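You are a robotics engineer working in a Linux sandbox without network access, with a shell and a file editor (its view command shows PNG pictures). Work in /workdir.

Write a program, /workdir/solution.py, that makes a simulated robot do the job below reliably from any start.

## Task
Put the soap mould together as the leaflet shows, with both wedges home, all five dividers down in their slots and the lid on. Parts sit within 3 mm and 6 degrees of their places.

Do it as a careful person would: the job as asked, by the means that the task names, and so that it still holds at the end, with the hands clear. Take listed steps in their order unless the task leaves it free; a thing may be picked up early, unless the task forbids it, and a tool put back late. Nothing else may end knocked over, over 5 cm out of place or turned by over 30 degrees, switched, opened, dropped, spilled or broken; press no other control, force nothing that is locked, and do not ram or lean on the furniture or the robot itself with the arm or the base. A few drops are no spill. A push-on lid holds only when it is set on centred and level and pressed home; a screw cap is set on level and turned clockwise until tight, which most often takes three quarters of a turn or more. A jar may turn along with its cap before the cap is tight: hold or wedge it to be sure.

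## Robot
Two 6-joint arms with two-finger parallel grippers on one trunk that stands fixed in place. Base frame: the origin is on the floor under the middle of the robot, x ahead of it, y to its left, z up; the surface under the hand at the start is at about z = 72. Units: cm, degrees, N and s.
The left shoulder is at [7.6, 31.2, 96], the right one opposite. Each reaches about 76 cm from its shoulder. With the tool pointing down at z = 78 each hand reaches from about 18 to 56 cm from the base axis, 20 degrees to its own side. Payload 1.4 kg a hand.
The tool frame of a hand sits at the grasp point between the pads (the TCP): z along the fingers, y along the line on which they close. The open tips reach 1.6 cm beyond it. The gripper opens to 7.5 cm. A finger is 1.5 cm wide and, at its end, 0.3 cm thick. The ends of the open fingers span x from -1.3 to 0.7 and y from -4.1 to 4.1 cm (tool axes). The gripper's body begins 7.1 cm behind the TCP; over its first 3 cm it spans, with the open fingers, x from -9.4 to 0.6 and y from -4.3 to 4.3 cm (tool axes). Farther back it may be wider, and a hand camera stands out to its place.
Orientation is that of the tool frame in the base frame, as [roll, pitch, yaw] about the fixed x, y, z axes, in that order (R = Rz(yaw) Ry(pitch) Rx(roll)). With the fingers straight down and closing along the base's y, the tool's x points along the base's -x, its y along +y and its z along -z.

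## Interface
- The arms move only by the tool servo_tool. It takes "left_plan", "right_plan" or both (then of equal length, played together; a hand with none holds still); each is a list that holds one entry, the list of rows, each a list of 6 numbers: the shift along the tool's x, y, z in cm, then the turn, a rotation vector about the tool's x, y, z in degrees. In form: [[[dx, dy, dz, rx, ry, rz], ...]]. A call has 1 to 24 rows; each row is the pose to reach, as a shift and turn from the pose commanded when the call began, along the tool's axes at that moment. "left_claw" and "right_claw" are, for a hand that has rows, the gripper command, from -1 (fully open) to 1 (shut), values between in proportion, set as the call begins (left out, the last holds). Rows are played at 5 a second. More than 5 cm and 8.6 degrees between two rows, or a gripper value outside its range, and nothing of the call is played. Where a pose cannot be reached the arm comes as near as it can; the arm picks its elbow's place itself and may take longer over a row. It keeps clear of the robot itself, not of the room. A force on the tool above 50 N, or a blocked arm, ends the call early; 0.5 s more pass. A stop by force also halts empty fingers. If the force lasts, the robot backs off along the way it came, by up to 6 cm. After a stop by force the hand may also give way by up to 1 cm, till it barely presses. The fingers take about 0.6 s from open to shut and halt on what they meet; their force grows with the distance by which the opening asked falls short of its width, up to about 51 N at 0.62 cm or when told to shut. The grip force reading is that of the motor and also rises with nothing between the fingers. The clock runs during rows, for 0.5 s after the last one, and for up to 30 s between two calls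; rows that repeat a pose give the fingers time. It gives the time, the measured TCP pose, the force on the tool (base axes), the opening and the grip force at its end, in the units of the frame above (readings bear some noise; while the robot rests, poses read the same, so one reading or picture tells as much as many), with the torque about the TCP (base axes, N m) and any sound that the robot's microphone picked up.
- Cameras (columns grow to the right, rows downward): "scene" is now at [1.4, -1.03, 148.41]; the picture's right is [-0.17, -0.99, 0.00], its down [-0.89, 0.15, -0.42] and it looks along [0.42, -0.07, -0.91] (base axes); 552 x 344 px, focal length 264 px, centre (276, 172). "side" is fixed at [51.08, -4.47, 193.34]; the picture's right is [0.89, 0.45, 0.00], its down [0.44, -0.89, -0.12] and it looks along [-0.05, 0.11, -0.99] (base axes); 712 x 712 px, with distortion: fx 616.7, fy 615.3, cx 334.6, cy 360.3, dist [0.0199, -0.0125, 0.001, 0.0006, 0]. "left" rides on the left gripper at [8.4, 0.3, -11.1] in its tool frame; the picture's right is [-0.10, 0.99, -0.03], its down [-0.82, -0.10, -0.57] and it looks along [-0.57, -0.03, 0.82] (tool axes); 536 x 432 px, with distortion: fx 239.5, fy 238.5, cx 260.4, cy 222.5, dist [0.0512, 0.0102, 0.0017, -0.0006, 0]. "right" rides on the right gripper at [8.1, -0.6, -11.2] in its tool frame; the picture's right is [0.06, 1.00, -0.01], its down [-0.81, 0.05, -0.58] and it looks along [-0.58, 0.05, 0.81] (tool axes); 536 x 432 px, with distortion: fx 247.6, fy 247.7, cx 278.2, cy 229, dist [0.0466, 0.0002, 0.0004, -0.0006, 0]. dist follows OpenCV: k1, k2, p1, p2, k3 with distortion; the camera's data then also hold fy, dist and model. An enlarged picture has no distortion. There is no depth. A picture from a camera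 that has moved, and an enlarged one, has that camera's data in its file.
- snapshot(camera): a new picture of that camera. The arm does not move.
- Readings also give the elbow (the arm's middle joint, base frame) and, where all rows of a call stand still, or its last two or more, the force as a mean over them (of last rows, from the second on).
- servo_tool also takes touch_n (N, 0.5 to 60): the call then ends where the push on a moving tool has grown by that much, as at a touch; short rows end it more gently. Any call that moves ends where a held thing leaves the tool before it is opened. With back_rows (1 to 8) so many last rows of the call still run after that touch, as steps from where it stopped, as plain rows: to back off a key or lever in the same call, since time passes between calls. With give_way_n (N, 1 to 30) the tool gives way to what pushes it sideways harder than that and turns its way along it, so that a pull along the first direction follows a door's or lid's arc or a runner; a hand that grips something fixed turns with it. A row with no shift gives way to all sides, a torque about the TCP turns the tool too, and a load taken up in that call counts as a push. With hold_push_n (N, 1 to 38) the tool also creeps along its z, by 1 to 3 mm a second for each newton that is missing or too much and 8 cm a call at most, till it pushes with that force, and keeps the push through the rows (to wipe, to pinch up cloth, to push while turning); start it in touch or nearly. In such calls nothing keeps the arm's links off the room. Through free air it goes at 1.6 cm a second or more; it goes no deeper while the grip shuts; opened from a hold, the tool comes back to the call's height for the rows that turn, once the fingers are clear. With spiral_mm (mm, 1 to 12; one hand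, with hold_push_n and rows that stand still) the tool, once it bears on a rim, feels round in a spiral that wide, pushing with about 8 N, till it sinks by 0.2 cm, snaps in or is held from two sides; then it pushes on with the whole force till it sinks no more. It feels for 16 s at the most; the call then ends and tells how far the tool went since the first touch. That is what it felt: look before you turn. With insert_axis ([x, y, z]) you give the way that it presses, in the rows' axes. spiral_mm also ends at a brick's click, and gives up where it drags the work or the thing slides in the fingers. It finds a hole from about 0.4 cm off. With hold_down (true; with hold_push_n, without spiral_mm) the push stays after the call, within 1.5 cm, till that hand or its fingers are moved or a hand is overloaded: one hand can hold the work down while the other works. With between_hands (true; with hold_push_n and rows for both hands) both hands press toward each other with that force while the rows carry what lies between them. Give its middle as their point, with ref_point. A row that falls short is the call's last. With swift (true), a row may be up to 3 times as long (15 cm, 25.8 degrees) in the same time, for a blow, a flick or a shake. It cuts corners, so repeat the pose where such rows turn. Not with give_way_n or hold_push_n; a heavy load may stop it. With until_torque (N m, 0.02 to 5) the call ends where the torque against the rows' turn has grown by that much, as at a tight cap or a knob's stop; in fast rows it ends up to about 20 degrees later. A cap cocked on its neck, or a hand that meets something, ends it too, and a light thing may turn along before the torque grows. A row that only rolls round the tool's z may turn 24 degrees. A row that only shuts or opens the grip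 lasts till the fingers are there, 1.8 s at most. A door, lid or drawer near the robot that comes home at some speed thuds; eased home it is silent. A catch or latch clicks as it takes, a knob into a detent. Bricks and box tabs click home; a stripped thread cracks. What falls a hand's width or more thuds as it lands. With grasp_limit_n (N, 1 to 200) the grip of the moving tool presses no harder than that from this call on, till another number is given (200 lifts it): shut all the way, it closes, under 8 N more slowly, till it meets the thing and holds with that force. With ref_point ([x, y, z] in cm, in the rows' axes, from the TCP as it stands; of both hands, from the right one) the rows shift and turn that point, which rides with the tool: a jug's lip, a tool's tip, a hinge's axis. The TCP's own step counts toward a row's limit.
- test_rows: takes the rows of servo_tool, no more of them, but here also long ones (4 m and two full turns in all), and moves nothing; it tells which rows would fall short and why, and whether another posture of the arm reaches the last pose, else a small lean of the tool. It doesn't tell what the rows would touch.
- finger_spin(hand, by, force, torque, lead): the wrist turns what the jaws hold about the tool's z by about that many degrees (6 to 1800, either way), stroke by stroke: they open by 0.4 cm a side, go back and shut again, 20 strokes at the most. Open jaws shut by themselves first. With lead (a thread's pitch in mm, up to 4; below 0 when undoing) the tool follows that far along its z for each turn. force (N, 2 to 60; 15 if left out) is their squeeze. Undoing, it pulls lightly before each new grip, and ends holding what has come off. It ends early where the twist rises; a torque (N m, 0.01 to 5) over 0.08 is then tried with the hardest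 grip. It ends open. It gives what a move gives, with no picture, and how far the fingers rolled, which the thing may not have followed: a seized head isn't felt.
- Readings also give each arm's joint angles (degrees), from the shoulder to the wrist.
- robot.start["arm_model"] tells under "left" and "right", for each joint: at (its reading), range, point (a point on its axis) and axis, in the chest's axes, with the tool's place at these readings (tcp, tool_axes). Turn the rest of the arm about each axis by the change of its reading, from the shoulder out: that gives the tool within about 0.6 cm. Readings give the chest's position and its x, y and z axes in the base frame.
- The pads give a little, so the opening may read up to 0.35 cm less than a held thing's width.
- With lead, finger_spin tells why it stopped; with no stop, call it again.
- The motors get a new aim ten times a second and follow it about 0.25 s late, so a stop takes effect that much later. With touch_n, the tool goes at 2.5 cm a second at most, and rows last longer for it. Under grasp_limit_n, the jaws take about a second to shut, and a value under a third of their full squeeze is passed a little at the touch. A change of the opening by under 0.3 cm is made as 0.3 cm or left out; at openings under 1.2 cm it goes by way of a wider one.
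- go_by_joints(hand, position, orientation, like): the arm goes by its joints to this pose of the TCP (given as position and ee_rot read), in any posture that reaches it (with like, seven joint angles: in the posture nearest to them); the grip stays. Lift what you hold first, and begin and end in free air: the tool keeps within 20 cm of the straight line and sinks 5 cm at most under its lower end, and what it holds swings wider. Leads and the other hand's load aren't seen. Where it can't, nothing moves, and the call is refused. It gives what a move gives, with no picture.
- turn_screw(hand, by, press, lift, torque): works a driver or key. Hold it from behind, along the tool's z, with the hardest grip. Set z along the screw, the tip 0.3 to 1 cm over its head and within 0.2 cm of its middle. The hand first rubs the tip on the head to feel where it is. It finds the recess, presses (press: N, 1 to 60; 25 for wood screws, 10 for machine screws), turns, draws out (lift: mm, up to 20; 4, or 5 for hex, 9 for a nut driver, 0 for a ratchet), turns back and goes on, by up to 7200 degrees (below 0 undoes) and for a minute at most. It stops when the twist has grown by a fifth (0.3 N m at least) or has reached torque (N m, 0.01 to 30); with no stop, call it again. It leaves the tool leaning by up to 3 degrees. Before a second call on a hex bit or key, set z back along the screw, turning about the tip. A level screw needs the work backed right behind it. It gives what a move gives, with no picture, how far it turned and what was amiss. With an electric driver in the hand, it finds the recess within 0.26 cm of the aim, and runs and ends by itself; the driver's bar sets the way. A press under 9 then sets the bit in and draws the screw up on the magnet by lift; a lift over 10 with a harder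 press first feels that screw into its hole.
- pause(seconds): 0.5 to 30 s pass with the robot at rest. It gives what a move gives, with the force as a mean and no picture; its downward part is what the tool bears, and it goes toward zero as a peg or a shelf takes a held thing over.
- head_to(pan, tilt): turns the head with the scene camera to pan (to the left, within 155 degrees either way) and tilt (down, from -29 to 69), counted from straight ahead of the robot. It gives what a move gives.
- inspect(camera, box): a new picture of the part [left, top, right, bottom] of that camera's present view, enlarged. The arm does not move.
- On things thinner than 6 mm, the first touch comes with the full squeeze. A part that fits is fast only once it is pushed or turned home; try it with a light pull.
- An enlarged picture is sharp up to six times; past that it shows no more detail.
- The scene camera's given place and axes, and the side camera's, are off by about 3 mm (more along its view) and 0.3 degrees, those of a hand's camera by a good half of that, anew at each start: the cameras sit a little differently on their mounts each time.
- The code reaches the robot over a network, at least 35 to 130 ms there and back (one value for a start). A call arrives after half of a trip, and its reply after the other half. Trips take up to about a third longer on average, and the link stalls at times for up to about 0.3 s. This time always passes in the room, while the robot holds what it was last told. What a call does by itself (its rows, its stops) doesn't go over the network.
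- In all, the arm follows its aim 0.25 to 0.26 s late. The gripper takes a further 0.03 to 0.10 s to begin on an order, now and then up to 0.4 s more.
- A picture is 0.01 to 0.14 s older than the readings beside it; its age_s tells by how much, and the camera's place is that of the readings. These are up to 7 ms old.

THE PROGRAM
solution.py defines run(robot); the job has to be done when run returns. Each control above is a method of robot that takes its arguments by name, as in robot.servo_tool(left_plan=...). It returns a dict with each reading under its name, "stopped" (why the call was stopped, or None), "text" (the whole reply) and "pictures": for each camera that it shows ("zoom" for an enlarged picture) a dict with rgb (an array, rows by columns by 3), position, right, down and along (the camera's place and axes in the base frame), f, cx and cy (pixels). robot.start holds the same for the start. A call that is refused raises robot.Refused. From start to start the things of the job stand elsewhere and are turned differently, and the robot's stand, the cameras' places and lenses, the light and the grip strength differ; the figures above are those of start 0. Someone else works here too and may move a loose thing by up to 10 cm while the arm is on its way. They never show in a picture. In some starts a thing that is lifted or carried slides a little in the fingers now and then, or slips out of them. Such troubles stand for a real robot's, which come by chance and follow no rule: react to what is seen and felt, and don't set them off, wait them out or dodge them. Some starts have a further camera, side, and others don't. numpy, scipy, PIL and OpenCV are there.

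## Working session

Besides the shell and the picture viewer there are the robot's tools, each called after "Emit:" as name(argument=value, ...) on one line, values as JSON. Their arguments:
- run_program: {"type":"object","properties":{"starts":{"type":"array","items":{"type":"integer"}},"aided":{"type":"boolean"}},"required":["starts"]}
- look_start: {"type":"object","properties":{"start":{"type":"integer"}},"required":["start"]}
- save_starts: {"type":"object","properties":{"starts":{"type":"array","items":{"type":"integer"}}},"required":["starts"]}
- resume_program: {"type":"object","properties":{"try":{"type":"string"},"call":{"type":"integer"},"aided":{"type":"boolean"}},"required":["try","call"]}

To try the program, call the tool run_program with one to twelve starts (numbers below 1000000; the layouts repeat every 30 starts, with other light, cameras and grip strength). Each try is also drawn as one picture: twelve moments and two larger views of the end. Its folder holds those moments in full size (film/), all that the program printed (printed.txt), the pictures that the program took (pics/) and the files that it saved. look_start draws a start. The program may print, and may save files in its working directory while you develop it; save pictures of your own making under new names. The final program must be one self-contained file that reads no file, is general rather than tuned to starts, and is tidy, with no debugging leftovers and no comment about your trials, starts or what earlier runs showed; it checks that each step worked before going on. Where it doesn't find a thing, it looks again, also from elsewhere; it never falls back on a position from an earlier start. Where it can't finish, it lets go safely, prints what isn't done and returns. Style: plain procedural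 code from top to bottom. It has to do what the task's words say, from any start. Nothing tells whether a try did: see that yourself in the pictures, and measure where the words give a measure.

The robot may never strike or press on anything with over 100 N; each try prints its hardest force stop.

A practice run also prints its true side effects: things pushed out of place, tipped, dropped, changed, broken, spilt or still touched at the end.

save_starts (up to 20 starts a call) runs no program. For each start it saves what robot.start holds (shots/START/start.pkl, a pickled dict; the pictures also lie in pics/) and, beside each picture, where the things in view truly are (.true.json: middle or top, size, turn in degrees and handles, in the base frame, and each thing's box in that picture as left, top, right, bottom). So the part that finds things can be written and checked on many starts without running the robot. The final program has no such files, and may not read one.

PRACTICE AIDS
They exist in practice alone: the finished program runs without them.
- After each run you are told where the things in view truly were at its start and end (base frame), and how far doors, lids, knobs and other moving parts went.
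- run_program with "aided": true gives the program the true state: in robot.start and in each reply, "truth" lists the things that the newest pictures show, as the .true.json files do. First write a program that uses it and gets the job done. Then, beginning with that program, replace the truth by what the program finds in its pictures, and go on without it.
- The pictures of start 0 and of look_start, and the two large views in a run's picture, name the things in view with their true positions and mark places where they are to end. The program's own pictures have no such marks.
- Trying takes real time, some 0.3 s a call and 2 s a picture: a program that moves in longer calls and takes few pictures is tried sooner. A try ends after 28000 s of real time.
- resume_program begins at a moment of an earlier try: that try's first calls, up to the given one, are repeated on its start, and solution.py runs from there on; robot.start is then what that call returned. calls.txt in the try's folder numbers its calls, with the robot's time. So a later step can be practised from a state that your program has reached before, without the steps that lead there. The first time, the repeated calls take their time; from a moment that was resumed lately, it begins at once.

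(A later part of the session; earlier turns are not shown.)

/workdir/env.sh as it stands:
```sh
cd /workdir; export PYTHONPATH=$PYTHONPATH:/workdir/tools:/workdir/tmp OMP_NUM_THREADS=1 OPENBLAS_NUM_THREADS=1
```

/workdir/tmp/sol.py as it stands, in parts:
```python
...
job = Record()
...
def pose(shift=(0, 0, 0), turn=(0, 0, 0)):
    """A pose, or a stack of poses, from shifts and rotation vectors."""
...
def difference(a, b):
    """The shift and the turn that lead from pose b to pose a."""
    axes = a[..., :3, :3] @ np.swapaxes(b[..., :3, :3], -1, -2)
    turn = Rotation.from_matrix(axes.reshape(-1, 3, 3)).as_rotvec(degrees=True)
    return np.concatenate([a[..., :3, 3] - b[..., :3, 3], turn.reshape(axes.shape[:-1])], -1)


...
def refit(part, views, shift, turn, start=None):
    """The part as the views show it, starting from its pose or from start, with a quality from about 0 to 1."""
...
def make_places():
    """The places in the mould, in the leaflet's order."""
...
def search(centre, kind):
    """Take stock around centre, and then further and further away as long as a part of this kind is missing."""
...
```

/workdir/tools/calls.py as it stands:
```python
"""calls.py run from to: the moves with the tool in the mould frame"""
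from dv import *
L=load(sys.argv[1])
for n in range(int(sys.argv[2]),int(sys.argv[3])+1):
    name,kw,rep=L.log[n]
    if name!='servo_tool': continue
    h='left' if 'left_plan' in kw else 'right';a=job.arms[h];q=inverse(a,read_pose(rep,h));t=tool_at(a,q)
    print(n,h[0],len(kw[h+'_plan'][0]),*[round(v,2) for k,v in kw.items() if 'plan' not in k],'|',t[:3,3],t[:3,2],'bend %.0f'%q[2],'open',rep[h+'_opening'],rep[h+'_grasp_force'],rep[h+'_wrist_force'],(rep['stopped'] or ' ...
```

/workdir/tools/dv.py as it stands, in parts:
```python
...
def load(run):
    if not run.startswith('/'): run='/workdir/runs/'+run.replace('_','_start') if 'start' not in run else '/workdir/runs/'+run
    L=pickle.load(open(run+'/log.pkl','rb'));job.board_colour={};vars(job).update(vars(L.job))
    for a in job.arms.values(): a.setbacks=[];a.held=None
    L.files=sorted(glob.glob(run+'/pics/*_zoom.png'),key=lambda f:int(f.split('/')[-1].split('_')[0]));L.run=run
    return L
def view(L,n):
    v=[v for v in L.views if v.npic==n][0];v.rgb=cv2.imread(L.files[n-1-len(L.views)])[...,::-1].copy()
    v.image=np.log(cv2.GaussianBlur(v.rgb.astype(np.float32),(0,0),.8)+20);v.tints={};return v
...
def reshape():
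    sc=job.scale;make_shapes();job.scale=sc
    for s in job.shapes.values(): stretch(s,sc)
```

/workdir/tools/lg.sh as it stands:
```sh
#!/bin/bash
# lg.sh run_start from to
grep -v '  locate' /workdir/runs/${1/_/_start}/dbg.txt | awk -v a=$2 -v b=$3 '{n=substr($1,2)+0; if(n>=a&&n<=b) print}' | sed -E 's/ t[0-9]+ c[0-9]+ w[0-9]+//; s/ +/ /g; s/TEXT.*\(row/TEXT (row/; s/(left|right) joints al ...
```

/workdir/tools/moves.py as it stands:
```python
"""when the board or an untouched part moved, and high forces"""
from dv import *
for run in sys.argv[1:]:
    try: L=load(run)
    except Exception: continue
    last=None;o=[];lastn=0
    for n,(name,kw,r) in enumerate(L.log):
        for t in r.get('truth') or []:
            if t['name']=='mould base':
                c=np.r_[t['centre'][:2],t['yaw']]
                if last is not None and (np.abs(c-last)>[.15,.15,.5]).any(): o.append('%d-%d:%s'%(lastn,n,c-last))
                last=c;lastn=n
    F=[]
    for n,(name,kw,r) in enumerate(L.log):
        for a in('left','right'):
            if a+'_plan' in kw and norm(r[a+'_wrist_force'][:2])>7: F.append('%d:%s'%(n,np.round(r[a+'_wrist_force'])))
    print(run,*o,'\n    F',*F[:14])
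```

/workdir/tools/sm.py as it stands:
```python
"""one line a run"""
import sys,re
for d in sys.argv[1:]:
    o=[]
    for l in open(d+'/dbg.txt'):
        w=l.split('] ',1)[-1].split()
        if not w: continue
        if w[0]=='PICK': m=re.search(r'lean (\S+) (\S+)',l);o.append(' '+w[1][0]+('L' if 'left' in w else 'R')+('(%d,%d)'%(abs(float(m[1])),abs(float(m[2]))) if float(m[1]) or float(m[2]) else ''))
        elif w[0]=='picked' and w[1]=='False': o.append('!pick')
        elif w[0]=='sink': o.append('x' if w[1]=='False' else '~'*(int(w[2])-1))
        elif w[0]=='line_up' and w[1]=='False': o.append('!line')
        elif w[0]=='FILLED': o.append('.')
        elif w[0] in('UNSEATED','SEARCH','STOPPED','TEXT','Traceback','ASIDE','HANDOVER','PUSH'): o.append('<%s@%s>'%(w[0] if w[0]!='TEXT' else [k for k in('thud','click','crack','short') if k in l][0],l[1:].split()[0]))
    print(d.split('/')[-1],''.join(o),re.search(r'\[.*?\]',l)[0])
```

Emit:
run_program(starts=[34,44,45,47,41,32], aided=true)

```text
start 34: the program ran to its end; ended at 825 s after 663 calls; force stops 0; side effects: none; picture: runs/019_start34/film.png
truly, at the start (base frame, cm): slotted side middle [63.5, 5.9, 71.6], turned 78.0 degrees; slotted side middle [57.7, 7.1, 71.6], turned 78.0 degrees; end board middle [48.8, 15.7, 71.0], turned 78.0 degrees; end board middle [47.6, 10.4, 71.0], turned 78.0 degrees; divider middle [36.8, -36.1, 71.0], turned 74.0 degrees; divider middle [35.3, -38.8, 71.0], turned 78.0 degrees; divider middle [33.6, -41.4, 71.0], turned 78.0 degrees; divider middle [32.2, -45.3, 71.0], turned 91.0 degrees; divider middle [32.2, -49.4, 71.0], turned 70.0 degrees; wedge middle [40.9, -16.5, 69.2], turned -41.0 degrees; wedge middle [52.2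, 4.3, 69.2], turned 165.0 degrees; mould lid middle [54.0, -44.0, 70.5], turned -175.0 degrees; mould board middle [47.4, -18.7, 69.5], turned -102.0 degrees; mould base middle [53.2, -20.0, 70.8], turned -102.0 degrees
truly, at the end (base frame, cm): slotted side middle [48.7, -18.9, 73.1], turned 77.0 degrees; slotted side middle [57.9, -21.1, 73.1], turned 77.0 degrees; end board middle [51.3, -29.0, 73.6], turned -103.0 degrees; end board middle [55.3, -11.1, 73.6], turned 77.0 degrees; divider middle [54.6, -14.4, 73.6], turned 77.0 degrees; divider middle [54.0, -17.2, 73.6], turned 76.0 degrees; divider middle [53.3, -20.0, 73.6], turned 77.0 degrees; divider middle [52.0, -25.7, 73.6], turned 76.0 degrees; divider middle [52.6, -22.9, 73.6], turned 76.0 degrees; wedge middle [48.0, -12.2, 72.2], turned -103.0 degrees; wedge middle [45.2, -24.9, 72.2], turned -103.0 degrees; mould lid middle [53.3, -20.0, 77.3], turned 77.0 degrees; cotton bud box middle [65.5, 30.7, 72.2], turned 80.0 degrees; mould board middle [47.4, -18.7, 69.5], turned -102.0 degrees; mould base middle [53.3, -20.0, 70.8], turned -103.0 degrees
truly, parts that move: brown carton back bottom flap turns from 90 (shut) to 0 (open) degrees: 0 at the start, 0 to 0 on the way, 0 at the end; brown carton back wall turns from 90 (shut) to 0 (open) degrees: 178 at the start, 178 to 178 on the way, 178 at the end

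start 44: the program ran to its end; ended at 900 s after 685 calls; force stops 0; side effects: none; picture: runs/019_start44/film.png
truly, at the start (base frame, cm): slotted side middle [64.5, 3.6, 74.6], turned 79.0 degrees; slotted side middle [59.3, 6.7, 74.6], turned 79.0 degrees; end board middle [49.1, 10.5, 74.0], turned 81.0 degrees; end board middle [49.5, 7.4, 74.0], turned 79.0 degrees; divider middle [41.1, -33.9, 74.0], turned 80.0 degrees; divider middle [39.2, -39.1, 74.0], turned 79.0 degrees; divider middle [37.8, -41.0, 74.0], turned 76.0 degrees; divider middle [36.1, -48.6, 74.0], turned 72.0 degrees; divider middle [34.2, -51.6, 74.0], turned 64.0 degrees; wedge middle [52.0, 1.6, 72.5], turned -59.0 degrees; wedge middle [43.2, -19.9, 72.5], turned -177.0 degrees; mould lid middle [60.7, -47.6, 73.4], turned 100.0 degrees; mould board middle [50.0, -20.0, 72.4], turned -101.0 degrees; mould base middle [55.6, -21.0, 73.7], turned -101.0 degrees
truly, at the end (base frame, cm): slotted side middle [51.4, -20.1, 76.2], turned 79.0 degrees; slotted side middle [60.0, -21.9, 76.2], turned 79.0 degrees; end board middle [54.1, -29.4, 76.8], turned 79.0 degrees; end board middle [57.3, -12.5, 76.8], turned 79.0 degrees; divider middle [55.2, -23.6, 76.8], turned 78.0 degrees; divider middle [54.6, -26.3, 76.8], turned 78.0 degrees; divider middle [56.2, -18.3, 76.8], turned 79.0 degrees; divider middle [56.7, -15.6, 76.8], turned 79.0 degrees; divider middle [55.7, -21.0, 76.8], turned 79.0 degrees; wedge middle [48.3, -25.7, 75.3], turned -101.0 degrees; wedge middle [50.6, -13.8, 75.3], turned -101.0 degrees; mould lid middle [55.8, -21.0, 80.7], turned 79.0 degrees; mould board middle [50.1, -20.0, 72.4], turned -101.0 degrees; mould base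 middle [55.7, -21.0, 73.7], turned -101.0 degrees

start 45: the program ran to its end; ended at 813 s after 675 calls; force stops 0; side effects: none; picture: runs/019_start45/film.png
truly, at the start (base frame, cm): slotted side middle [66.2, 8.2, 73.0], turned 85.0 degrees; slotted side middle [60.5, 8.7, 73.0], turned 85.0 degrees; end board middle [51.2, 15.8, 72.4], turned 85.0 degrees; end board middle [50.7, 10.6, 72.4], turned 85.0 degrees; divider middle [47.3, -31.8, 72.4], turned 92.0 degrees; divider middle [42.3, -38.1, 72.4], turned 75.0 degrees; divider middle [44.4, -41.3, 72.4], turned 85.0 degrees; divider middle [44.7, -46.6, 72.4], turned 87.0 degrees; divider middle [43.6, -49.2, 72.4], turned 85.0 degrees; wedge middle [49.6, -11.3, 70.8], turned 124.0 degrees; wedge middle [49.2, -1.2, 72.1], turned -95.0 degrees; mould lid middle [64.4, -52.6, 71.5], turned -7.0 degrees; roll-on deodorant middle [63.1, 30.9, 73.9], turned -171.0 degrees
truly, at the end (base frame, cm): slotted side middle [55.2, -17.0, 74.6], turned 84.0 degrees; slotted side middle [64.1, -18.0, 74.6], turned -96.0 degrees; end board middle [58.8, -26.1, 75.2], turned -96.0 degrees; end board middle [60.5, -8.8, 75.2], turned 84.0 degrees; divider middle [60.2, -12.0, 75.2], turned 84.0 degrees; divider middle [59.7, -17.5, 75.2], turned 84.0 degrees; divider middle [59.4, -20.2, 75.2], turned 84.0 degrees; divider middle [59.9, -14.7, 75.2], turned 84.0 degrees; divider middle [59.1, -23.0, 75.2], turned 84.0 degrees; wedge middle [52.6, -23.0, 73.7], turned -96.0 degrees; wedge middle [53.8, -10.7, 73.7], turned -96.0 degrees; mould lid middle [59.6, -17.6, 79.1], turned 84.0 degrees; roll-on deodorant middle [63.1, 30.9, 73.9], turned -171.0 degrees
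truly, parts that move: brown carton back bottom flap turns from 90 (shut) to 0 (open) degrees: 0 at the start, 0 to 0 on the way, 0 at the end; brown carton back wall turns from 90 (shut) to 0 (open) degrees: 178 at the start, 178 to 178 on the way, 178 at the end

start 47: the program ran to its end; ended at 1720 s after 1203 calls; force stops 0; side effects: none; picture: runs/019_start47/film.png
truly, at the start (base frame, cm): slotted side middle [64.8, 35.8, 75.3], turned 96.0 degrees; slotted side middle [59.1, 35.2, 75.3], turned 96.0 degrees; end board middle [48.5, 40.3, 74.7], turned 96.0 degrees; end board middle [49.0, 35.1, 74.7], turned 96.0 degrees; divider middle [52.3, -9.2, 74.7], turned 96.0 degrees; divider middle [52.7, -13.1, 74.7], turned 96.0 degrees; divider middle [53.1, -17.1, 74.7], turned 96.0 degrees; divider middle [53.6, -19.1, 74.7], turned 94.0 degrees; divider middle [52.5, -23.8, 74.7], turned 110.0 degrees; wedge middle [52.5, 23.7, 74.4], turned -83.0 degrees; wedge middle [55.2, 31.1, 73.2], turned 96.0 degrees; mould lid middle [77.8, -16.4, 73.9], turned 25.0 degrees; cotton bud box middle [47.7, -43.5, 75.7], turned -42.0 degrees; roll-on deodorant middle [38.2, 63.6, 76.2], turned -75.0 degrees
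truly, at the end (base frame, cm): slotted side middle [66.0, 7.9, 77.1], turned 63.0 degrees; slotted side middle [73.9, 3.7, 77.5], turned -117.0 degrees; end board middle [73.9, 13.6, 77.9], turned 62.0 degrees; end board middle [65.9, -1.9, 78.0], turned 62.0 degrees; divider middle [46.7, 5.2, 72.2], turned -179.0 degrees; divider middle [52.7, -13.2, 74.7], turned 96.0 degrees; divider middle [53.1, -17.1, 74.7], turned 96.0 degrees; divider middle [53.6, -19.1, 74.7], turned 94.0 degrees; divider middle [52.5, -23.8, 74.7], turned 110.0 degrees; wedge middle [67.1, 14.2, 76.1], turned -117.0 degrees; wedge middle [61.5, 3.2, 76.2], turned -117.0 degrees; mould lid middle [77.9, -16.4, 73.9], turned 25.0 degrees; cotton bud box middle [47.7, -43.5, 75.7], turned -42.0 degrees; roll-on deodorant middle [38.2, 63.6, 76.2], turned -75.0 degrees
truly, parts that move: brown carton back bottom flap turns from 90 (shut) to 0 (open) degrees: 0 at the start, 0 to 0 on the way, 0 at the end; brown carton left bottom flap turns from 90 (shut) to 0 (open) degrees: 0 at the start, 0 to 0 on the way, 0 at the end
Not done, not in place: side, side, end board, end board, wedge, wedge, divider, divider, divider, divider, divider, lid

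start 41: the program ran to its end; ended at 967 s after 766 calls; force stops 0; side effects: none; picture: runs/019_start41/film.png
truly, at the start (base frame, cm): slotted side middle [65.5, 12.5, 78.9], turned 86.0 degrees; slotted side middle [59.9, 12.9, 78.9], turned 86.0 degrees; end board middle [50.5, 19.7, 78.4], turned 86.0 degrees; end board middle [50.1, 14.5, 78.4], turned 86.0 degrees; divider middle [46.4, -27.2, 78.4], turned 74.0 degrees; divider middle [45.1, -34.3, 78.4], turned 92.0 degrees; divider middle [45.2, -36.6, 78.4], turned 86.0 degrees; divider middle [46.8, -39.4, 78.4], turned 85.0 degrees; divider middle [45.1, -42.7, 78.4], turned 82.0 degrees; wedge middle [55.0, 9.1, 77.0], turned 168.0 degrees; wedge middle [47.7, -10.6, 77.0], turned -24.0 degrees; mould lid middle [67.0, -46.5, 77.5], turned 81.0 degrees; mould board middle [53.9, -12.5, 76.8], turned -94.0 degrees; conditioner bottle middle [58.2, 38.8, 83.8], turned 10.0 degrees; mould base middle [59.5, -12.8, 78.1], turned -94.0 degrees
truly, at the end (base frame, cm): slotted side middle [55.3, -12.5, 80.5], turned 86.0 degrees; slotted side middle [64.1, -13.2, 80.5], turned -94.0 degrees; end board middle [60.4, -4.3, 81.0], turned 85.0 degrees; end board middle [59.1, -21.4, 81.0], turned 85.0 degrees; divider middle [59.9, -10.1, 81.0], turned 85.0 degrees; divider middle [59.7, -12.8, 81.0], turned 85.0 degrees; divider middle [59.4, -18.3, 81.0], turned 85.0 degrees; divider middle [59.6, -15.5, 81.0], turned 85.0 degrees; divider middle [60.1, -7.4, 81.0], turned 85.0 degrees; wedge middle [52.9, -18.5, 79.6], turned -94.0 degrees; wedge middle [53.8, -6.3, 79.6], turned -94.0 degrees; mould lid middle [59.8, -13.0, 84.8], turned 85.0 degrees; conditioner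 bottle middle [58.2, 38.8, 83.8], turned 10.0 degrees

start 32: the program ran to its end; ended at 881 s after 689 calls; force stops 0; side effects: none; picture: runs/019_start32/film.png
truly, at the start (base frame, cm): slotted side middle [55.6, 41.9, 74.6], turned 104.0 degrees; slotted side middle [49.8, 40.5, 74.6], turned 104.0 degrees; end board middle [38.1, 44.4, 74.0], turned 104.0 degrees; end board middle [39.4, 39.1, 74.0], turned 104.0 degrees; divider middle [46.5, -5.5, 74.0], turned 106.0 degrees; divider middle [49.8, -10.2, 74.0], turned 104.0 degrees; divider middle [50.7, -14.3, 74.0], turned 104.0 degrees; divider middle [53.0, -16.7, 74.0], turned 105.0 degrees; divider middle [52.1, -21.0, 74.0], turned 111.0 degrees; wedge middle [40.7, 32.2, 73.7], turned -76.0 degrees; wedge middle [47.6, 16.2, 72.5], turned 156.0 degrees; mould lid middle [67.5, -4.1, 73.4], turned 16.0 degrees; toothpaste tube middle [57.0, -40.5, 77.6], turned -116.0 degrees; mould board middle [51.8, 12.9, 72.3], turned -76.0 degrees; roll-on deodorant middle [71.2, -39.2, 75.5], turned -15.0 degrees; mould base middle [57.6, 14.3, 73.7], turned -76.0 degrees
truly, at the end (base frame, cm): slotted side middle [53.1, 13.3, 76.2], turned 104.0 degrees; slotted side middle [62.2, 15.5, 76.2], turned -76.0 degrees; end board middle [55.5, 23.2, 76.7], turned 104.0 degrees; end board middle [59.8, 5.5, 76.7], turned 104.0 degrees; divider middle [56.3, 19.9, 76.7], turned 104.0 degrees; divider middle [57.0, 17.2, 76.7], turned 104.0 degrees; divider middle [59.1, 8.8, 76.7], turned 104.0 degrees; divider middle [58.4, 11.6, 76.7], turned 104.0 degrees; divider middle [57.7, 14.4, 76.7], turned 104.0 degrees; wedge middle [49.5, 19.0, 75.3], turned -76.0 degrees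; wedge middle [52.6, 6.6, 75.3], turned -77.0 degrees; mould lid middle [66.5, -4.7, 73.4], turned 17.0 degrees; toothpaste tube middle [57.0, -40.5, 77.6], turned -116.0 degrees; mould board middle [51.9, 12.9, 72.3], turned -76.0 degrees; mould base middle [57.6, 14.4, 73.7], turned -76.0 degrees
Not done, not in place: lid
```

```bash
. /workdir/env.sh; python tools/sm.py runs/019_* | cut -c1-1200; python tools/moves.py 019_{34,44,45,47,41,32}; tail -qn1 runs/019_*/dbg.txt
```

```text
019_start32  sL(0,6)~. sL. eL. eL. wL. wL wL wL. dL. dL. dR~~. dR. dR.<PUSH@548><PUSH@560><PUSH@572><PUSH@583><PUSH@595><PUSH@607><PUSH@619><PUSH@630><PUSH@642><PUSH@653><PUSH@665><PUSH@676> [689 p321 t881 c163 w1415]
019_start34  sR(24,6)<HANDOVER@60>. sR(12,0). eR. eL eR. wR wR. wL wR wR. dR. dR. dR. dR. dR. lR. [663 p296 t824 c127 w1273]
019_start41  sL(12,0) sR(0,24). sL(24,0) sR. eL~. eL eR. wR wL wR. wL wL wR. dR~. dR. dR~~~. dR~. dR.<PUSH@707> lR. [766 p343 t966 c139 w1632]
019_start44  sR(30,18)<HANDOVER@65>~~. sR(18,0)~~x~~. eR. eR. wR wL wR. wL wL wR. dR. dR. dR.<SEARCH@563>. dR~~. dR. lR. [685 p299 t899 c147 w1500]
019_start45  sL(12,0) sR(0,12)~~. sR(30,0). eR. eL eR. wR. wR wL wR. dR. dR. dR. dR. dR~. lR. [675 p306 t812 c123 w1256]
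019_start47  sL(6,30). sL(24,0)!line!line sL. eL. eL~~~~~. wL. wL!line!pick wL wL wL. dL!line<HANDOVER@468><short@472>xx dL!line!line!line!line!linexx dL!line!line!line!line!linexx dL!line!line!line!line!line dL!line!line!line!line!linexx dR<HANDOVER@941>!line!line!line!line<ASIDE@987><SEARCH@991><UNSEATED@999><SEARCH@999> sL(42,0)<STOPPED@1067>!pick<PUSH@1079><PUSH@1083><PUSH@1098><PUSH@1110><PUSH@1122><PUSH@1135><PUSH@1148><PUSH@1162><PUSH@1176><PUSH@1190> [1203 p603 t1718 c495 w3195]
019_34 92-93:[ 0.  0. -1.] 
    F 97:[ 6. -4. -0.] 116:[ 6.  4. -2.]
019_44 
    F 101:[-7.  5.  2.]
019_45 110-111:[-0.1  0.  -1. ] 
    F 176:[ 4.  6. -1.] 186:[-5. -6.  0.]
019_47 461-462:[-0.5  0.   0. ] 468-469:[  6.2  -1.4 -33. ] 1064-1065:[ 0.2 -0.1  1. ] 1066-1067:[ 0.3 -0.2  1. ] 1153-1154:[ 0.6 -0.6  0. ] 1154-1155:[ 0.2 -1.1 -1. ] 1181-1182:[ 0.  0. -1.] 
    F 58:[ 7. -1. -2.] 989:[-10.   2.  25.]
019_41 
    F
019_32 
    F 463:[-8. -6.  2.] 464:[-7. -5.  3.] 537:[-6. -5.  4.]
[689 p321 t881 c163 w1415] end 347 MB
[663 p296 t824 c127 w1273] end 356 MB
[766 p343 t966 c139 w1632] end 363 MB
[685 p299 t899 c147 w1500] end 353 MB
[675 p306 t812 c123 w1256] end 367 MB
[1203 p603 t1718 c495 w3195] end 338 MB
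```

View /workdir/runs/019_start47/film.png

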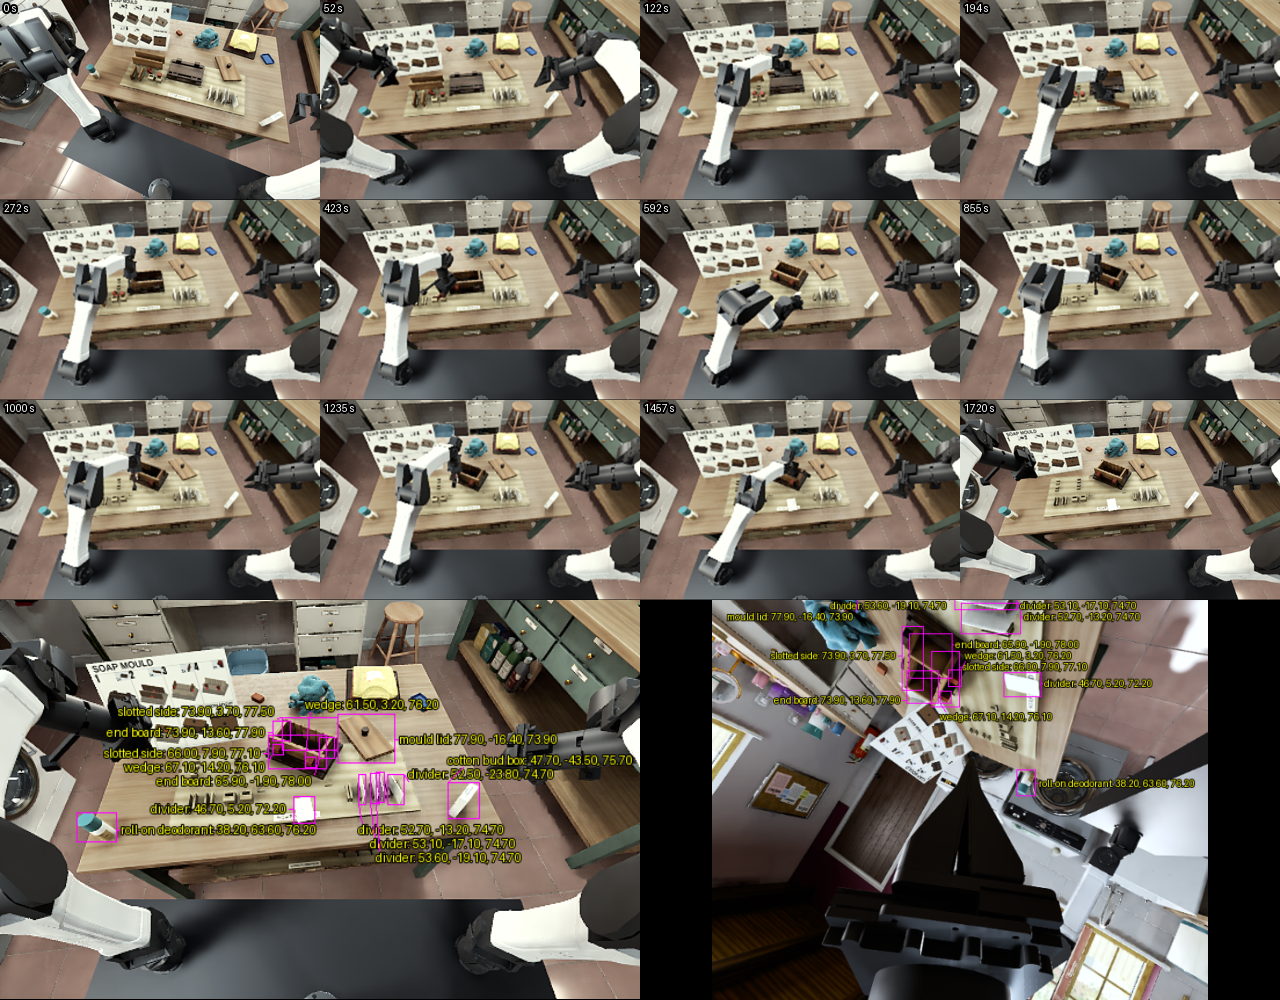

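```bash
. /workdir/env.sh; tools/lg.sh 019_47 436 480; python tools/calls.py 019_47 455 470 | cut -c1-260; cat tools/contact.py
```

```text
[441 p205] picked True .2
[441 p205] INSERT left .0 [-5.44 .01 5.5 ]
[446 p208] track divider True .82 [-.16 -.02 -.04 .01 .35 .07] [206, 207, 208]
[446 p208] line_up True 3 [-.15 -.33 -.04 .14 .4 .28]
[453 p211] line_up True 3 [.02 .01 .04 .05 .05 . ]
[454 p211] sink True 1 -.08 [-.6, -.4, .4]
[455 p211] sink True 1 -.07 [-.2, .4, .2]
[456 p211] sink True 1 .38 [-.1, .4, 1.3]
[459 p214] track divider True .72 [ 3.35 .03 2.35 .05 28.88 .04] [212, 213, 214]
[465 p217] track divider False .72 [ . . . . -. -.] [215, 216]
[465 p217] line_up False 3 [ 2.48 .08 -.11 -.34 8.23 .27]
[465 p217] insert False .2 hold [-4.54 .01 1.06 -.1 29.23 -.05]
[468 p220] track divider False .72 [-. -. . . -. -.] [218, 219]
[468 p220] HANDOVER left [ 8.13 -16.6 11.26] .28
[470 p221] track divider True .9 [ -2.41 -.01 -3.87 -.09 -14.44 -.06] [221]
[472 p221] TEXT (row 11: the arm would meet the other arm; short by .4 cm and .0 degrees) 
[475 p221] handed [('left', True, .2), ('right', False, 2.32)]
[475 p221] INSERT left 0 [ 17.08 -12.82 2.73]
[480 p224] track divider True .75 [ .37 -.04 .19 .53 -.02 .01] [222, 224]
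455 l 6 | [-5.67 -0.59  9.11] [-0.01  0.71 -0.71] bend 65 open 0.2 59.2 [-0.2, 0.4, 0.2] 
456 l 8 | [-5.66 -0.52  6.84] [-0.    0.71 -0.7 ] bend 66 open 0.2 59.2 [-0.1, 0.4, 1.3] 
460 l 4 | [-5.69 -0.67  7.17] [-0.01  0.7  -0.71] bend 65 open 0.2 59.3 [0.4, 0.5, -0.1] 
461 l 3 | [-5.64 -0.66  8.51] [-0.01  0.71 -0.71] bend 65 open 0.2 58.9 [-0.4, 0.0, -1.7] 
462 l 14 | [-5.48 -2.54  9.68] [-0.    0.97 -0.25] bend 97 open 0.2 59.5 [-0.1, 2.6, 4.8] 
469 l 14 | [  4.09 -17.47   9.25] [ 0.57  0.77 -0.3 ] bend 122 open 0.2 59.2 [-0.5, 1.1, 0.8] 
"""contact.py run n...: line of action in tool frame, and the hand's points with least headroom"""
from dv import *
L=load(sys.argv[1])
for n in map(int,sys.argv[2:]):
    name,kw,rep=L.log[n];h='left' if 'left_plan' in kw else 'right';a=job.arms[h];T=read_pose(rep,h);q=inverse(a,T);t=tool_at(a,q)
    F=np.array(rep[h+'_wrist_force']);M=100*np.array(rep[h+'_wrist_torque']);p=np.cross(F,M)/(F@F)
    print(n,h,'q',q,'F',F,'M',M,'point',p@T[:3,:3],'dir',unit(F)@T[:3,:3],'\n',t[:3])
    k=sum(x[0]=='inspect' for x in L.log[:n]);v=[v for v in L.views if v.npic==k][0]
    H=height_map([(job.shapes['board'],np.eye(4))]+[(job.shapes[k],p) for k,p in v.parts])
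    P=hand_points(rep[h+'_opening']);W=moved(t,P);g=W[:,2]-H[cells(W)];g[P[:,2]>0]=9
    for i in np.argsort(g)[:30:10]: print('   ',P[i],W[i],round(g[i],2))
    print('  pic',k)
```

```bash
. /workdir/env.sh; python tools/dv.py 019_47 1 211 212 213 214 216 217
```

```text
(no output)
```

View /workdir/tmp/a.png

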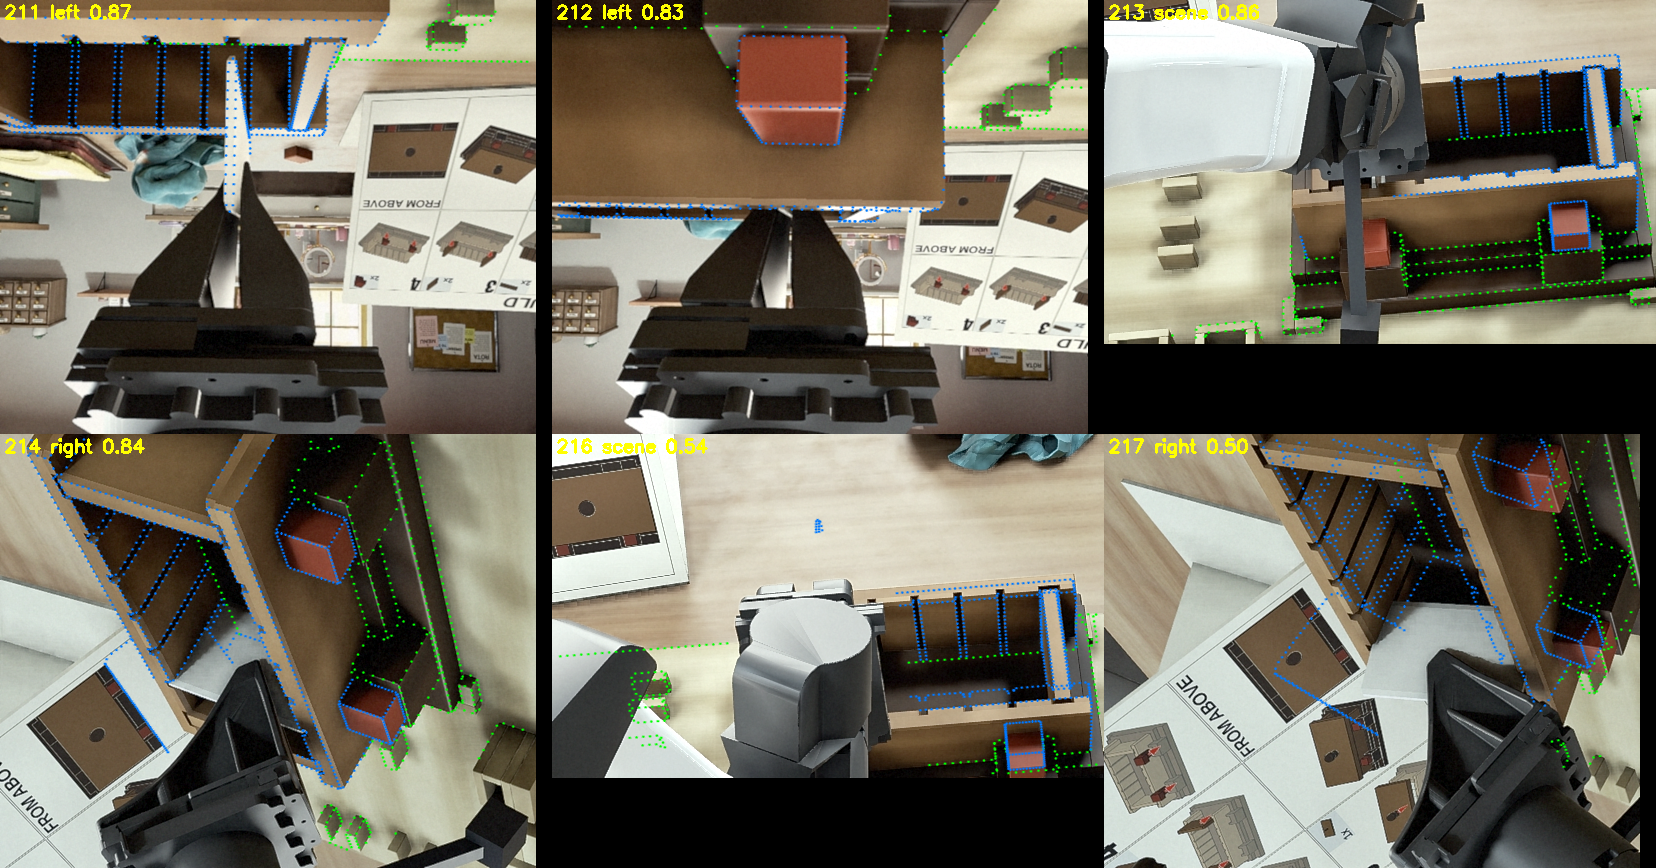

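```bash
. /workdir/env.sh; cat tools/trk.py; cat > tmp/t1.py <<'E'
from dv import *
L=load('019_47');reshape()
V=[view(L,n) for n in(212,213,214)]
job.parts=[Record(kind=k,pose=p,place=None,misses=0) for k,p in V[0].parts]
p=min([p for p in job.parts if p.kind=='divider'],key=lambda p:abs(p.pose[0,3]))
pl=make_places()[6]
for name,fr in(('false',p.pose),('seat',pl.pose)):
    for vs in([V[0]],[V[1]],[V[2]],V):
        f=refit(p,vs,.15,1,fr);print(name,[v.npic for v in vs],round(f.quality,2),round(f.share,2),f.count,round(f.colour,2),difference(f.pose,fr))
E
python tmp/t1.py; grep -h ' track' runs/01[679]_*/dbg.txt | python -c "
import sys,re,numpy as np
for l in sys.stdin:
    m=re.search(r'track (.*) True (\S+) \[(.*?)\]',l)
    if m:
        v=np.array(m[3].split(),float)
        if np.linalg.norm(v[:3])>1.2 or np.linalg.norm(v[3:])>12: print(l[:12],m[1],m[2],np.round(v,1))
" | cut -c1-120
```

```text
from dv import *
L=load(sys.argv[1]);a,b=map(int,sys.argv[2:4]);C={n:read_pose(L.log[0][2],n) for n in job.arms}
for i,(n,kw,r) in enumerate(L.log[:b+1]):
    for h,arm in job.arms.items():
        if n=='go_by_joints' and kw['hand']==h: C[h]=pose(kw['position'],Rotation.from_euler('xyz',kw['orientation'],degrees=True).as_rotvec(degrees=True))
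        elif h+'_plan' in kw: w=kw[h+'_plan'][0][-1];C[h]=C[h]@pose(w[:3],w[3:])
        else: continue
        if i>=a:
            qc,q=inverse(arm,C[h]),inverse(arm,read_pose(r,h));tc,t=tool_at(arm,qc),tool_at(arm,q)
            print(i,h[0],n[0],'cmd',tc[:3,3],'read',t[:3,3],'dq',q-qc,'F',r[h+'_wrist_force'],r[h+'_opening'])
print(q)
false [212] -0.09 0.0 0 0.0 [0. 0. 0. 0. 0. 0.]
false [213] -0.09 0.0 0 0.0 [0. 0. 0. 0. 0. 0.]
false [214] 0.72 0.82 66 0.68 [-0.02  0.01 -0.01 -0.    0.06 -0.02]
false [212, 213, 214] 0.72 0.82 66 0.68 [-0.02  0.01 -0.01 -0.01  0.06 -0.02]
seat [212] 0.0 0.0 0 0.0 [0. 0. 0. 0. 0. 0.]
seat [213] 0.0 0.0 0 0.0 [0. 0. 0. 0. 0. 0.]
seat [214] 0.92 0.94 34 0.52 [ 0.1   0.09  0.01 -0.07 -1.23 -0.34]
seat [212, 213, 214] 0.95 0.97 35 0.52 [ 0.1   0.09  0.   -0.06 -1.19 -0.33]
[67 p30 t129 side 0.82 [-0.2 -0.  -2.1 -0.8 -5.5 -0.2]
[101 p51 t16 side 0.79 [  0.    0.5   0.1 -16.5   0.2  -0.1]
[126 p61 t19 side 0.64 [ 0.6  0.   2.5  0.  41.  -0.4]
[631 p282 t7 lid 0.68 [ 0.4 -0.2 -3.2  0.3  0.3 -0.8]
[359 p151 t4 divider 0.64 [ 0.1  0.6  0.  14.4  0.1  0.4]
[515 p217 t6 divider 0.64 [ -0.2  -2.    1.3  -3.8 -22.7 -38.9]
[521 p220 t6 divider 0.81 [-1.5  1.6 -0.8  2.  23.1 38.1]
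[527 p226 t6 divider 0.58 [  0.4   0.   -0.3 -14.    2.7   3.6]
[556 p241 t6 divider 0.89 [ 0.  -0.1  0.4 12.6 -3.  -3.5]
[579 p252 t7 divider 0.85 [ -0.2   0.2   0.8  -0.4 -13.4   4.1]
[581 p253 t7 divider 0.76 [ -1.4   0.6   0.1 -14.9 -16.6   2.2]
[592 p256 t7 divider 0.69 [ 1.5  0.  -0.6 -0.6 18.7 -0.1]
[800 p347 t1 lid 0.73 [ 2.2 -3.  -0.1  1.4  4.5 -4.7]
[629 p308 t7 side 0.5 [-2.6 -0.   0.8 -7.5 15.4 -2.6]
[652 p317 t8 side 0.51 [-3.2  0.2 -1.2  2.3 -5.6 -1.2]
[710 p345 t9 side 0.52 [ 1.2  0.8 -3.2  1.  21.9  0.1]
[722 p357 t9 side 0.53 [ 1.1 -0.   0.6  0.9  3.4 -0.1]
[60 p27 t124 side 0.56 [ 0.6 -0.4 -1.7 -5.8 14.8 -1. ]
[87 p39 t170 side 0.87 [ -0.4   0.    0.4   0.4 -15.5   0.3]
[1169 p557 t lid 0.7 [-3.8 -2.6  0.1 -0.3  0.  -7.6]
[58 p27 t115 side 0.86 [ 0.  -0.4 -2.  -7.  -4.   0.2]
[89 p39 t148 side 0.84 [-0.4 -0.5  0.  14.  -0.  -0. ]
[573 p252 t7 divider 0.78 [  0.2  -1.2  -1.3 -60.9  10.2 -17.5]
[581 p258 t7 divider 0.9 [  0.    1.3  -0.4 -34.1  -3.1  10. ]
[109 p49 t18 side 0.87 [-0.2 -0.1 -1.5 -2.8  4.6 -0.2]
[1305 p714 t divider 0.68 [  0.1   3.1   1.7   9.9  18.9 -38. ]
[1322 p725 t divider 0.56 [ -0.7   0.4  -1.7  -3.5 -15.    2.8]
[1333 p727 t divider 0.72 [-1.1  0.4 -1.6  6.  -6.8 47.8]
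[1338 p729 t divider 0.66 [  0.4  -0.7  -0.8   4.4 -15.    4.5]
[1353 p735 t divider 0.82 [  0.4  -4.4   0.9 -18.5  -4.6  -7.7]
[674 p315 t8 lid 0.71 [ 1.7  4.1 -0.3 -3.9  2.6 -4.9]
[693 p321 t9 lid 0.63 [ 1.5 -0.4 -1.   0.   3.5 -4.9]
[572 p271 t7 lid 0.85 [ 1.4  0.8  0.  -0.2  0.1 -0.3]
[676 p316 t8 lid 0.87 [-2.2  0.4  0.  -0.1  0.  -0.7]
[687 p321 t8 lid 0.87 [ 1.1 -0.9 -0.  -0.1  0.1  0.2]
[718 p318 t9 lid 0.67 [-1.  -2.2 -0.  -0.4  1.1 -6.8]
[146 p63 t22 side 0.85 [  0.2  -0.6  -1.9 -12.3  -0.5  -0.1]
[314 p147 t3 wedge 0.92 [-0.  -0.2 -3.   2.5  0.2  0.2]
[459 p214 t5 divider 0.72 [ 3.4  0.   2.4  0.  28.9  0. ]
[470 p221 t5 divider 0.9 [ -2.4  -0.   -3.9  -0.1 -14.4  -0.1]
[943 p477 t1 divider 0.72 [-1.4  0.2 -2.5 -1.3 42.   0.8]
[946 p478 t1 divider 0.72 [  2.3   1.4   0.2   9.4 -15.9   7. ]
[999 p508 t1 end board 0.57 [  0.3  -0.1   0.2   1.1   2.6 -34.4]
[1083 p552 t end board 0.62 [-1.5  0.1  0.7 11.4 -1.8 -0.6]
[1083 p552 t wedge 0.59 [-0.4 -0.1 -0.  -1.8 12.2  2. ]
[1162 p585 t side 0.75 [ 0.6 -2.4  0.8  4.4 -2.3 -1. ]
[1162 p585 t end board 0.6 [-1.4  1.2  0.5  0.3 21.9 -9.9]
[1162 p585 t wedge 0.59 [ 1.1  0.2  2.2 -0.6 21.3 11.4]
[1190 p597 t side 0.65 [ 0.7  1.  -1.  -5.7  3.6  2.9]
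[1190 p597 t end board 0.69 [  0.3  -0.2  -0.6   1.1 -22.7   9. ]
[1190 p597 t end board 0.64 [-0.6  1.2 -0.4  0.3  1.4  0.4]
```

```bash
. /workdir/env.sh; tools/lg.sh 019_32 545 600; python tools/calls.py 019_32 548 572 | cut -c1-200;  python tools/t_plan.py l 019_{32,47,41,45,44,34} 017_52
```

```text
[548 p261] track divider True .62 [ .07 .02 -. -1.31 -.27 1.47] [258, 259, 260, 261]
[548 p261] FILLED divider [.11 . 1.84]
[548 p261] state s5/3 s5/3 e6/0 e3/2 w11/1 w11/1 d6/3 d5/0 d11/0 d5/1 d8/2
[548 p261] PUSH [23.25 13.82 1.46] [ .78 -1.86 -1.5 ]
[560 p266] track lid True .82 [ .27 .05 -.02 -.1 .01 -.06] [264, 265, 266]
[560 p266] PUSH [23.33 13.55 1.44] [ 2.26 -3.16 -1.5 ]
[572 p271] track lid True .85 [ 1.37 .85 .01 -.17 .1 -.31] [269, 270, 271]
[572 p271] PUSH [24.29 12.21 1.46] [ .13 -1.92 -1.5 ]
[583 p276] track lid True .81 [ .19 .1 -. .14 .05 .15] [274, 275, 276]
[583 p276] PUSH [24.37 12.03 1.47] [ 2.01 -.94 -1.5 ]
[595 p281] track lid True .75 [ .09 .23 .03 .02 -.04 .37] [279, 280, 281]
[595 p281] PUSH [24.55 11.97 1.5 ] [ .5 -1.12 -1.5 ]
549 r 12 1.0 | [ 30.09 -11.19  25.07] [-0.33  0.53 -0.78] bend 60 open 0.0 44.7 [-2.8, 0.0, -1.2] 
550 r 12 1.0 | [20.49  1.66  6.71] [ 0.09  0.54 -0.83] bend 28 open 0.0 45.0 [0.2, -0.5, 0.5] 
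551 r 4 | [20.47  1.62  4.77] [ 0.09  0.54 -0.84] bend 28 open 0.0 44.6 [2.7, 0.6, -0.6] 
553 r 3 | [20.35  1.69  3.68] [ 0.09  0.55 -0.83] bend 29 open 0.0 44.0 [-0.5, 0.4, -0.5] 
555 r 12 | [20.71  1.63  3.05] [ 0.08  0.61 -0.79] bend 42 open 0.0 44.5 [1.6, 1.4, -0.1] 
556 r 8 | [21.02 -0.42  6.82] [ 0.09  0.53 -0.84] bend 41 open 0.0 44.5 [0.8, 0.0, -0.5] 
557 r 2 | [21.01 -0.42  7.98] [ 0.09  0.54 -0.84] bend 41 open 0.0 45.1 [0.2, 0.6, -0.3] 
561 r 12 1.0 | [24.64 -2.79  8.15] [-0.01  0.52 -0.86] bend 41 open 0.0 44.4 [-2.3, -1.5, 0.1] 
562 r 12 1.0 | [23.12  1.72  6.78] [-0.13  0.49 -0.86] bend 34 open 0.0 44.9 [-2.8, -0.8, 0.6] 
563 r 4 | [23.11  1.73  5.11] [-0.13  0.49 -0.86] bend 34 open 0.0 44.5 [-0.2, -0.5, 1.2] 
565 r 3 | [23.04  1.78  3.83] [-0.14  0.49 -0.86] bend 34 open 0.0 44.4 [-1.5, -0.2, 0.9] 
567 r 15 | [24.28  0.52  3.03] [-0.16  0.55 -0.82] bend 53 open 0.0 44.4 [4.3, 3.2, 1.1] 
568 r 8 | [25.14 -1.61  6.78] [-0.14  0.47 -0.87] bend 54 open 0.0 44.7 [-0.3, 0.6, -1.0] 
569 r 2 | [25.1  -1.6   7.85] [-0.14  0.47 -0.87] bend 53 open 0.0 44.4 [-0.5, 0.2, 0.4] 
019_32 lNONE 1s 204
019_47 lNONE 0s 204
019_41 lR10c3 0s 204
019_45 lR2c5 0s 204
019_44 lR1c7 0s 204
019_34 lR0c10 0s 204
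017_52 lNONE 1s 232
```

```bash
. /workdir/env.sh; python tools/dv.py 019_32 1 $(grep -A12 PUSH runs/019_start32/dbg.txt | grep locate | head -6 | awk '{print $8}')
```

```text
(no output)
```

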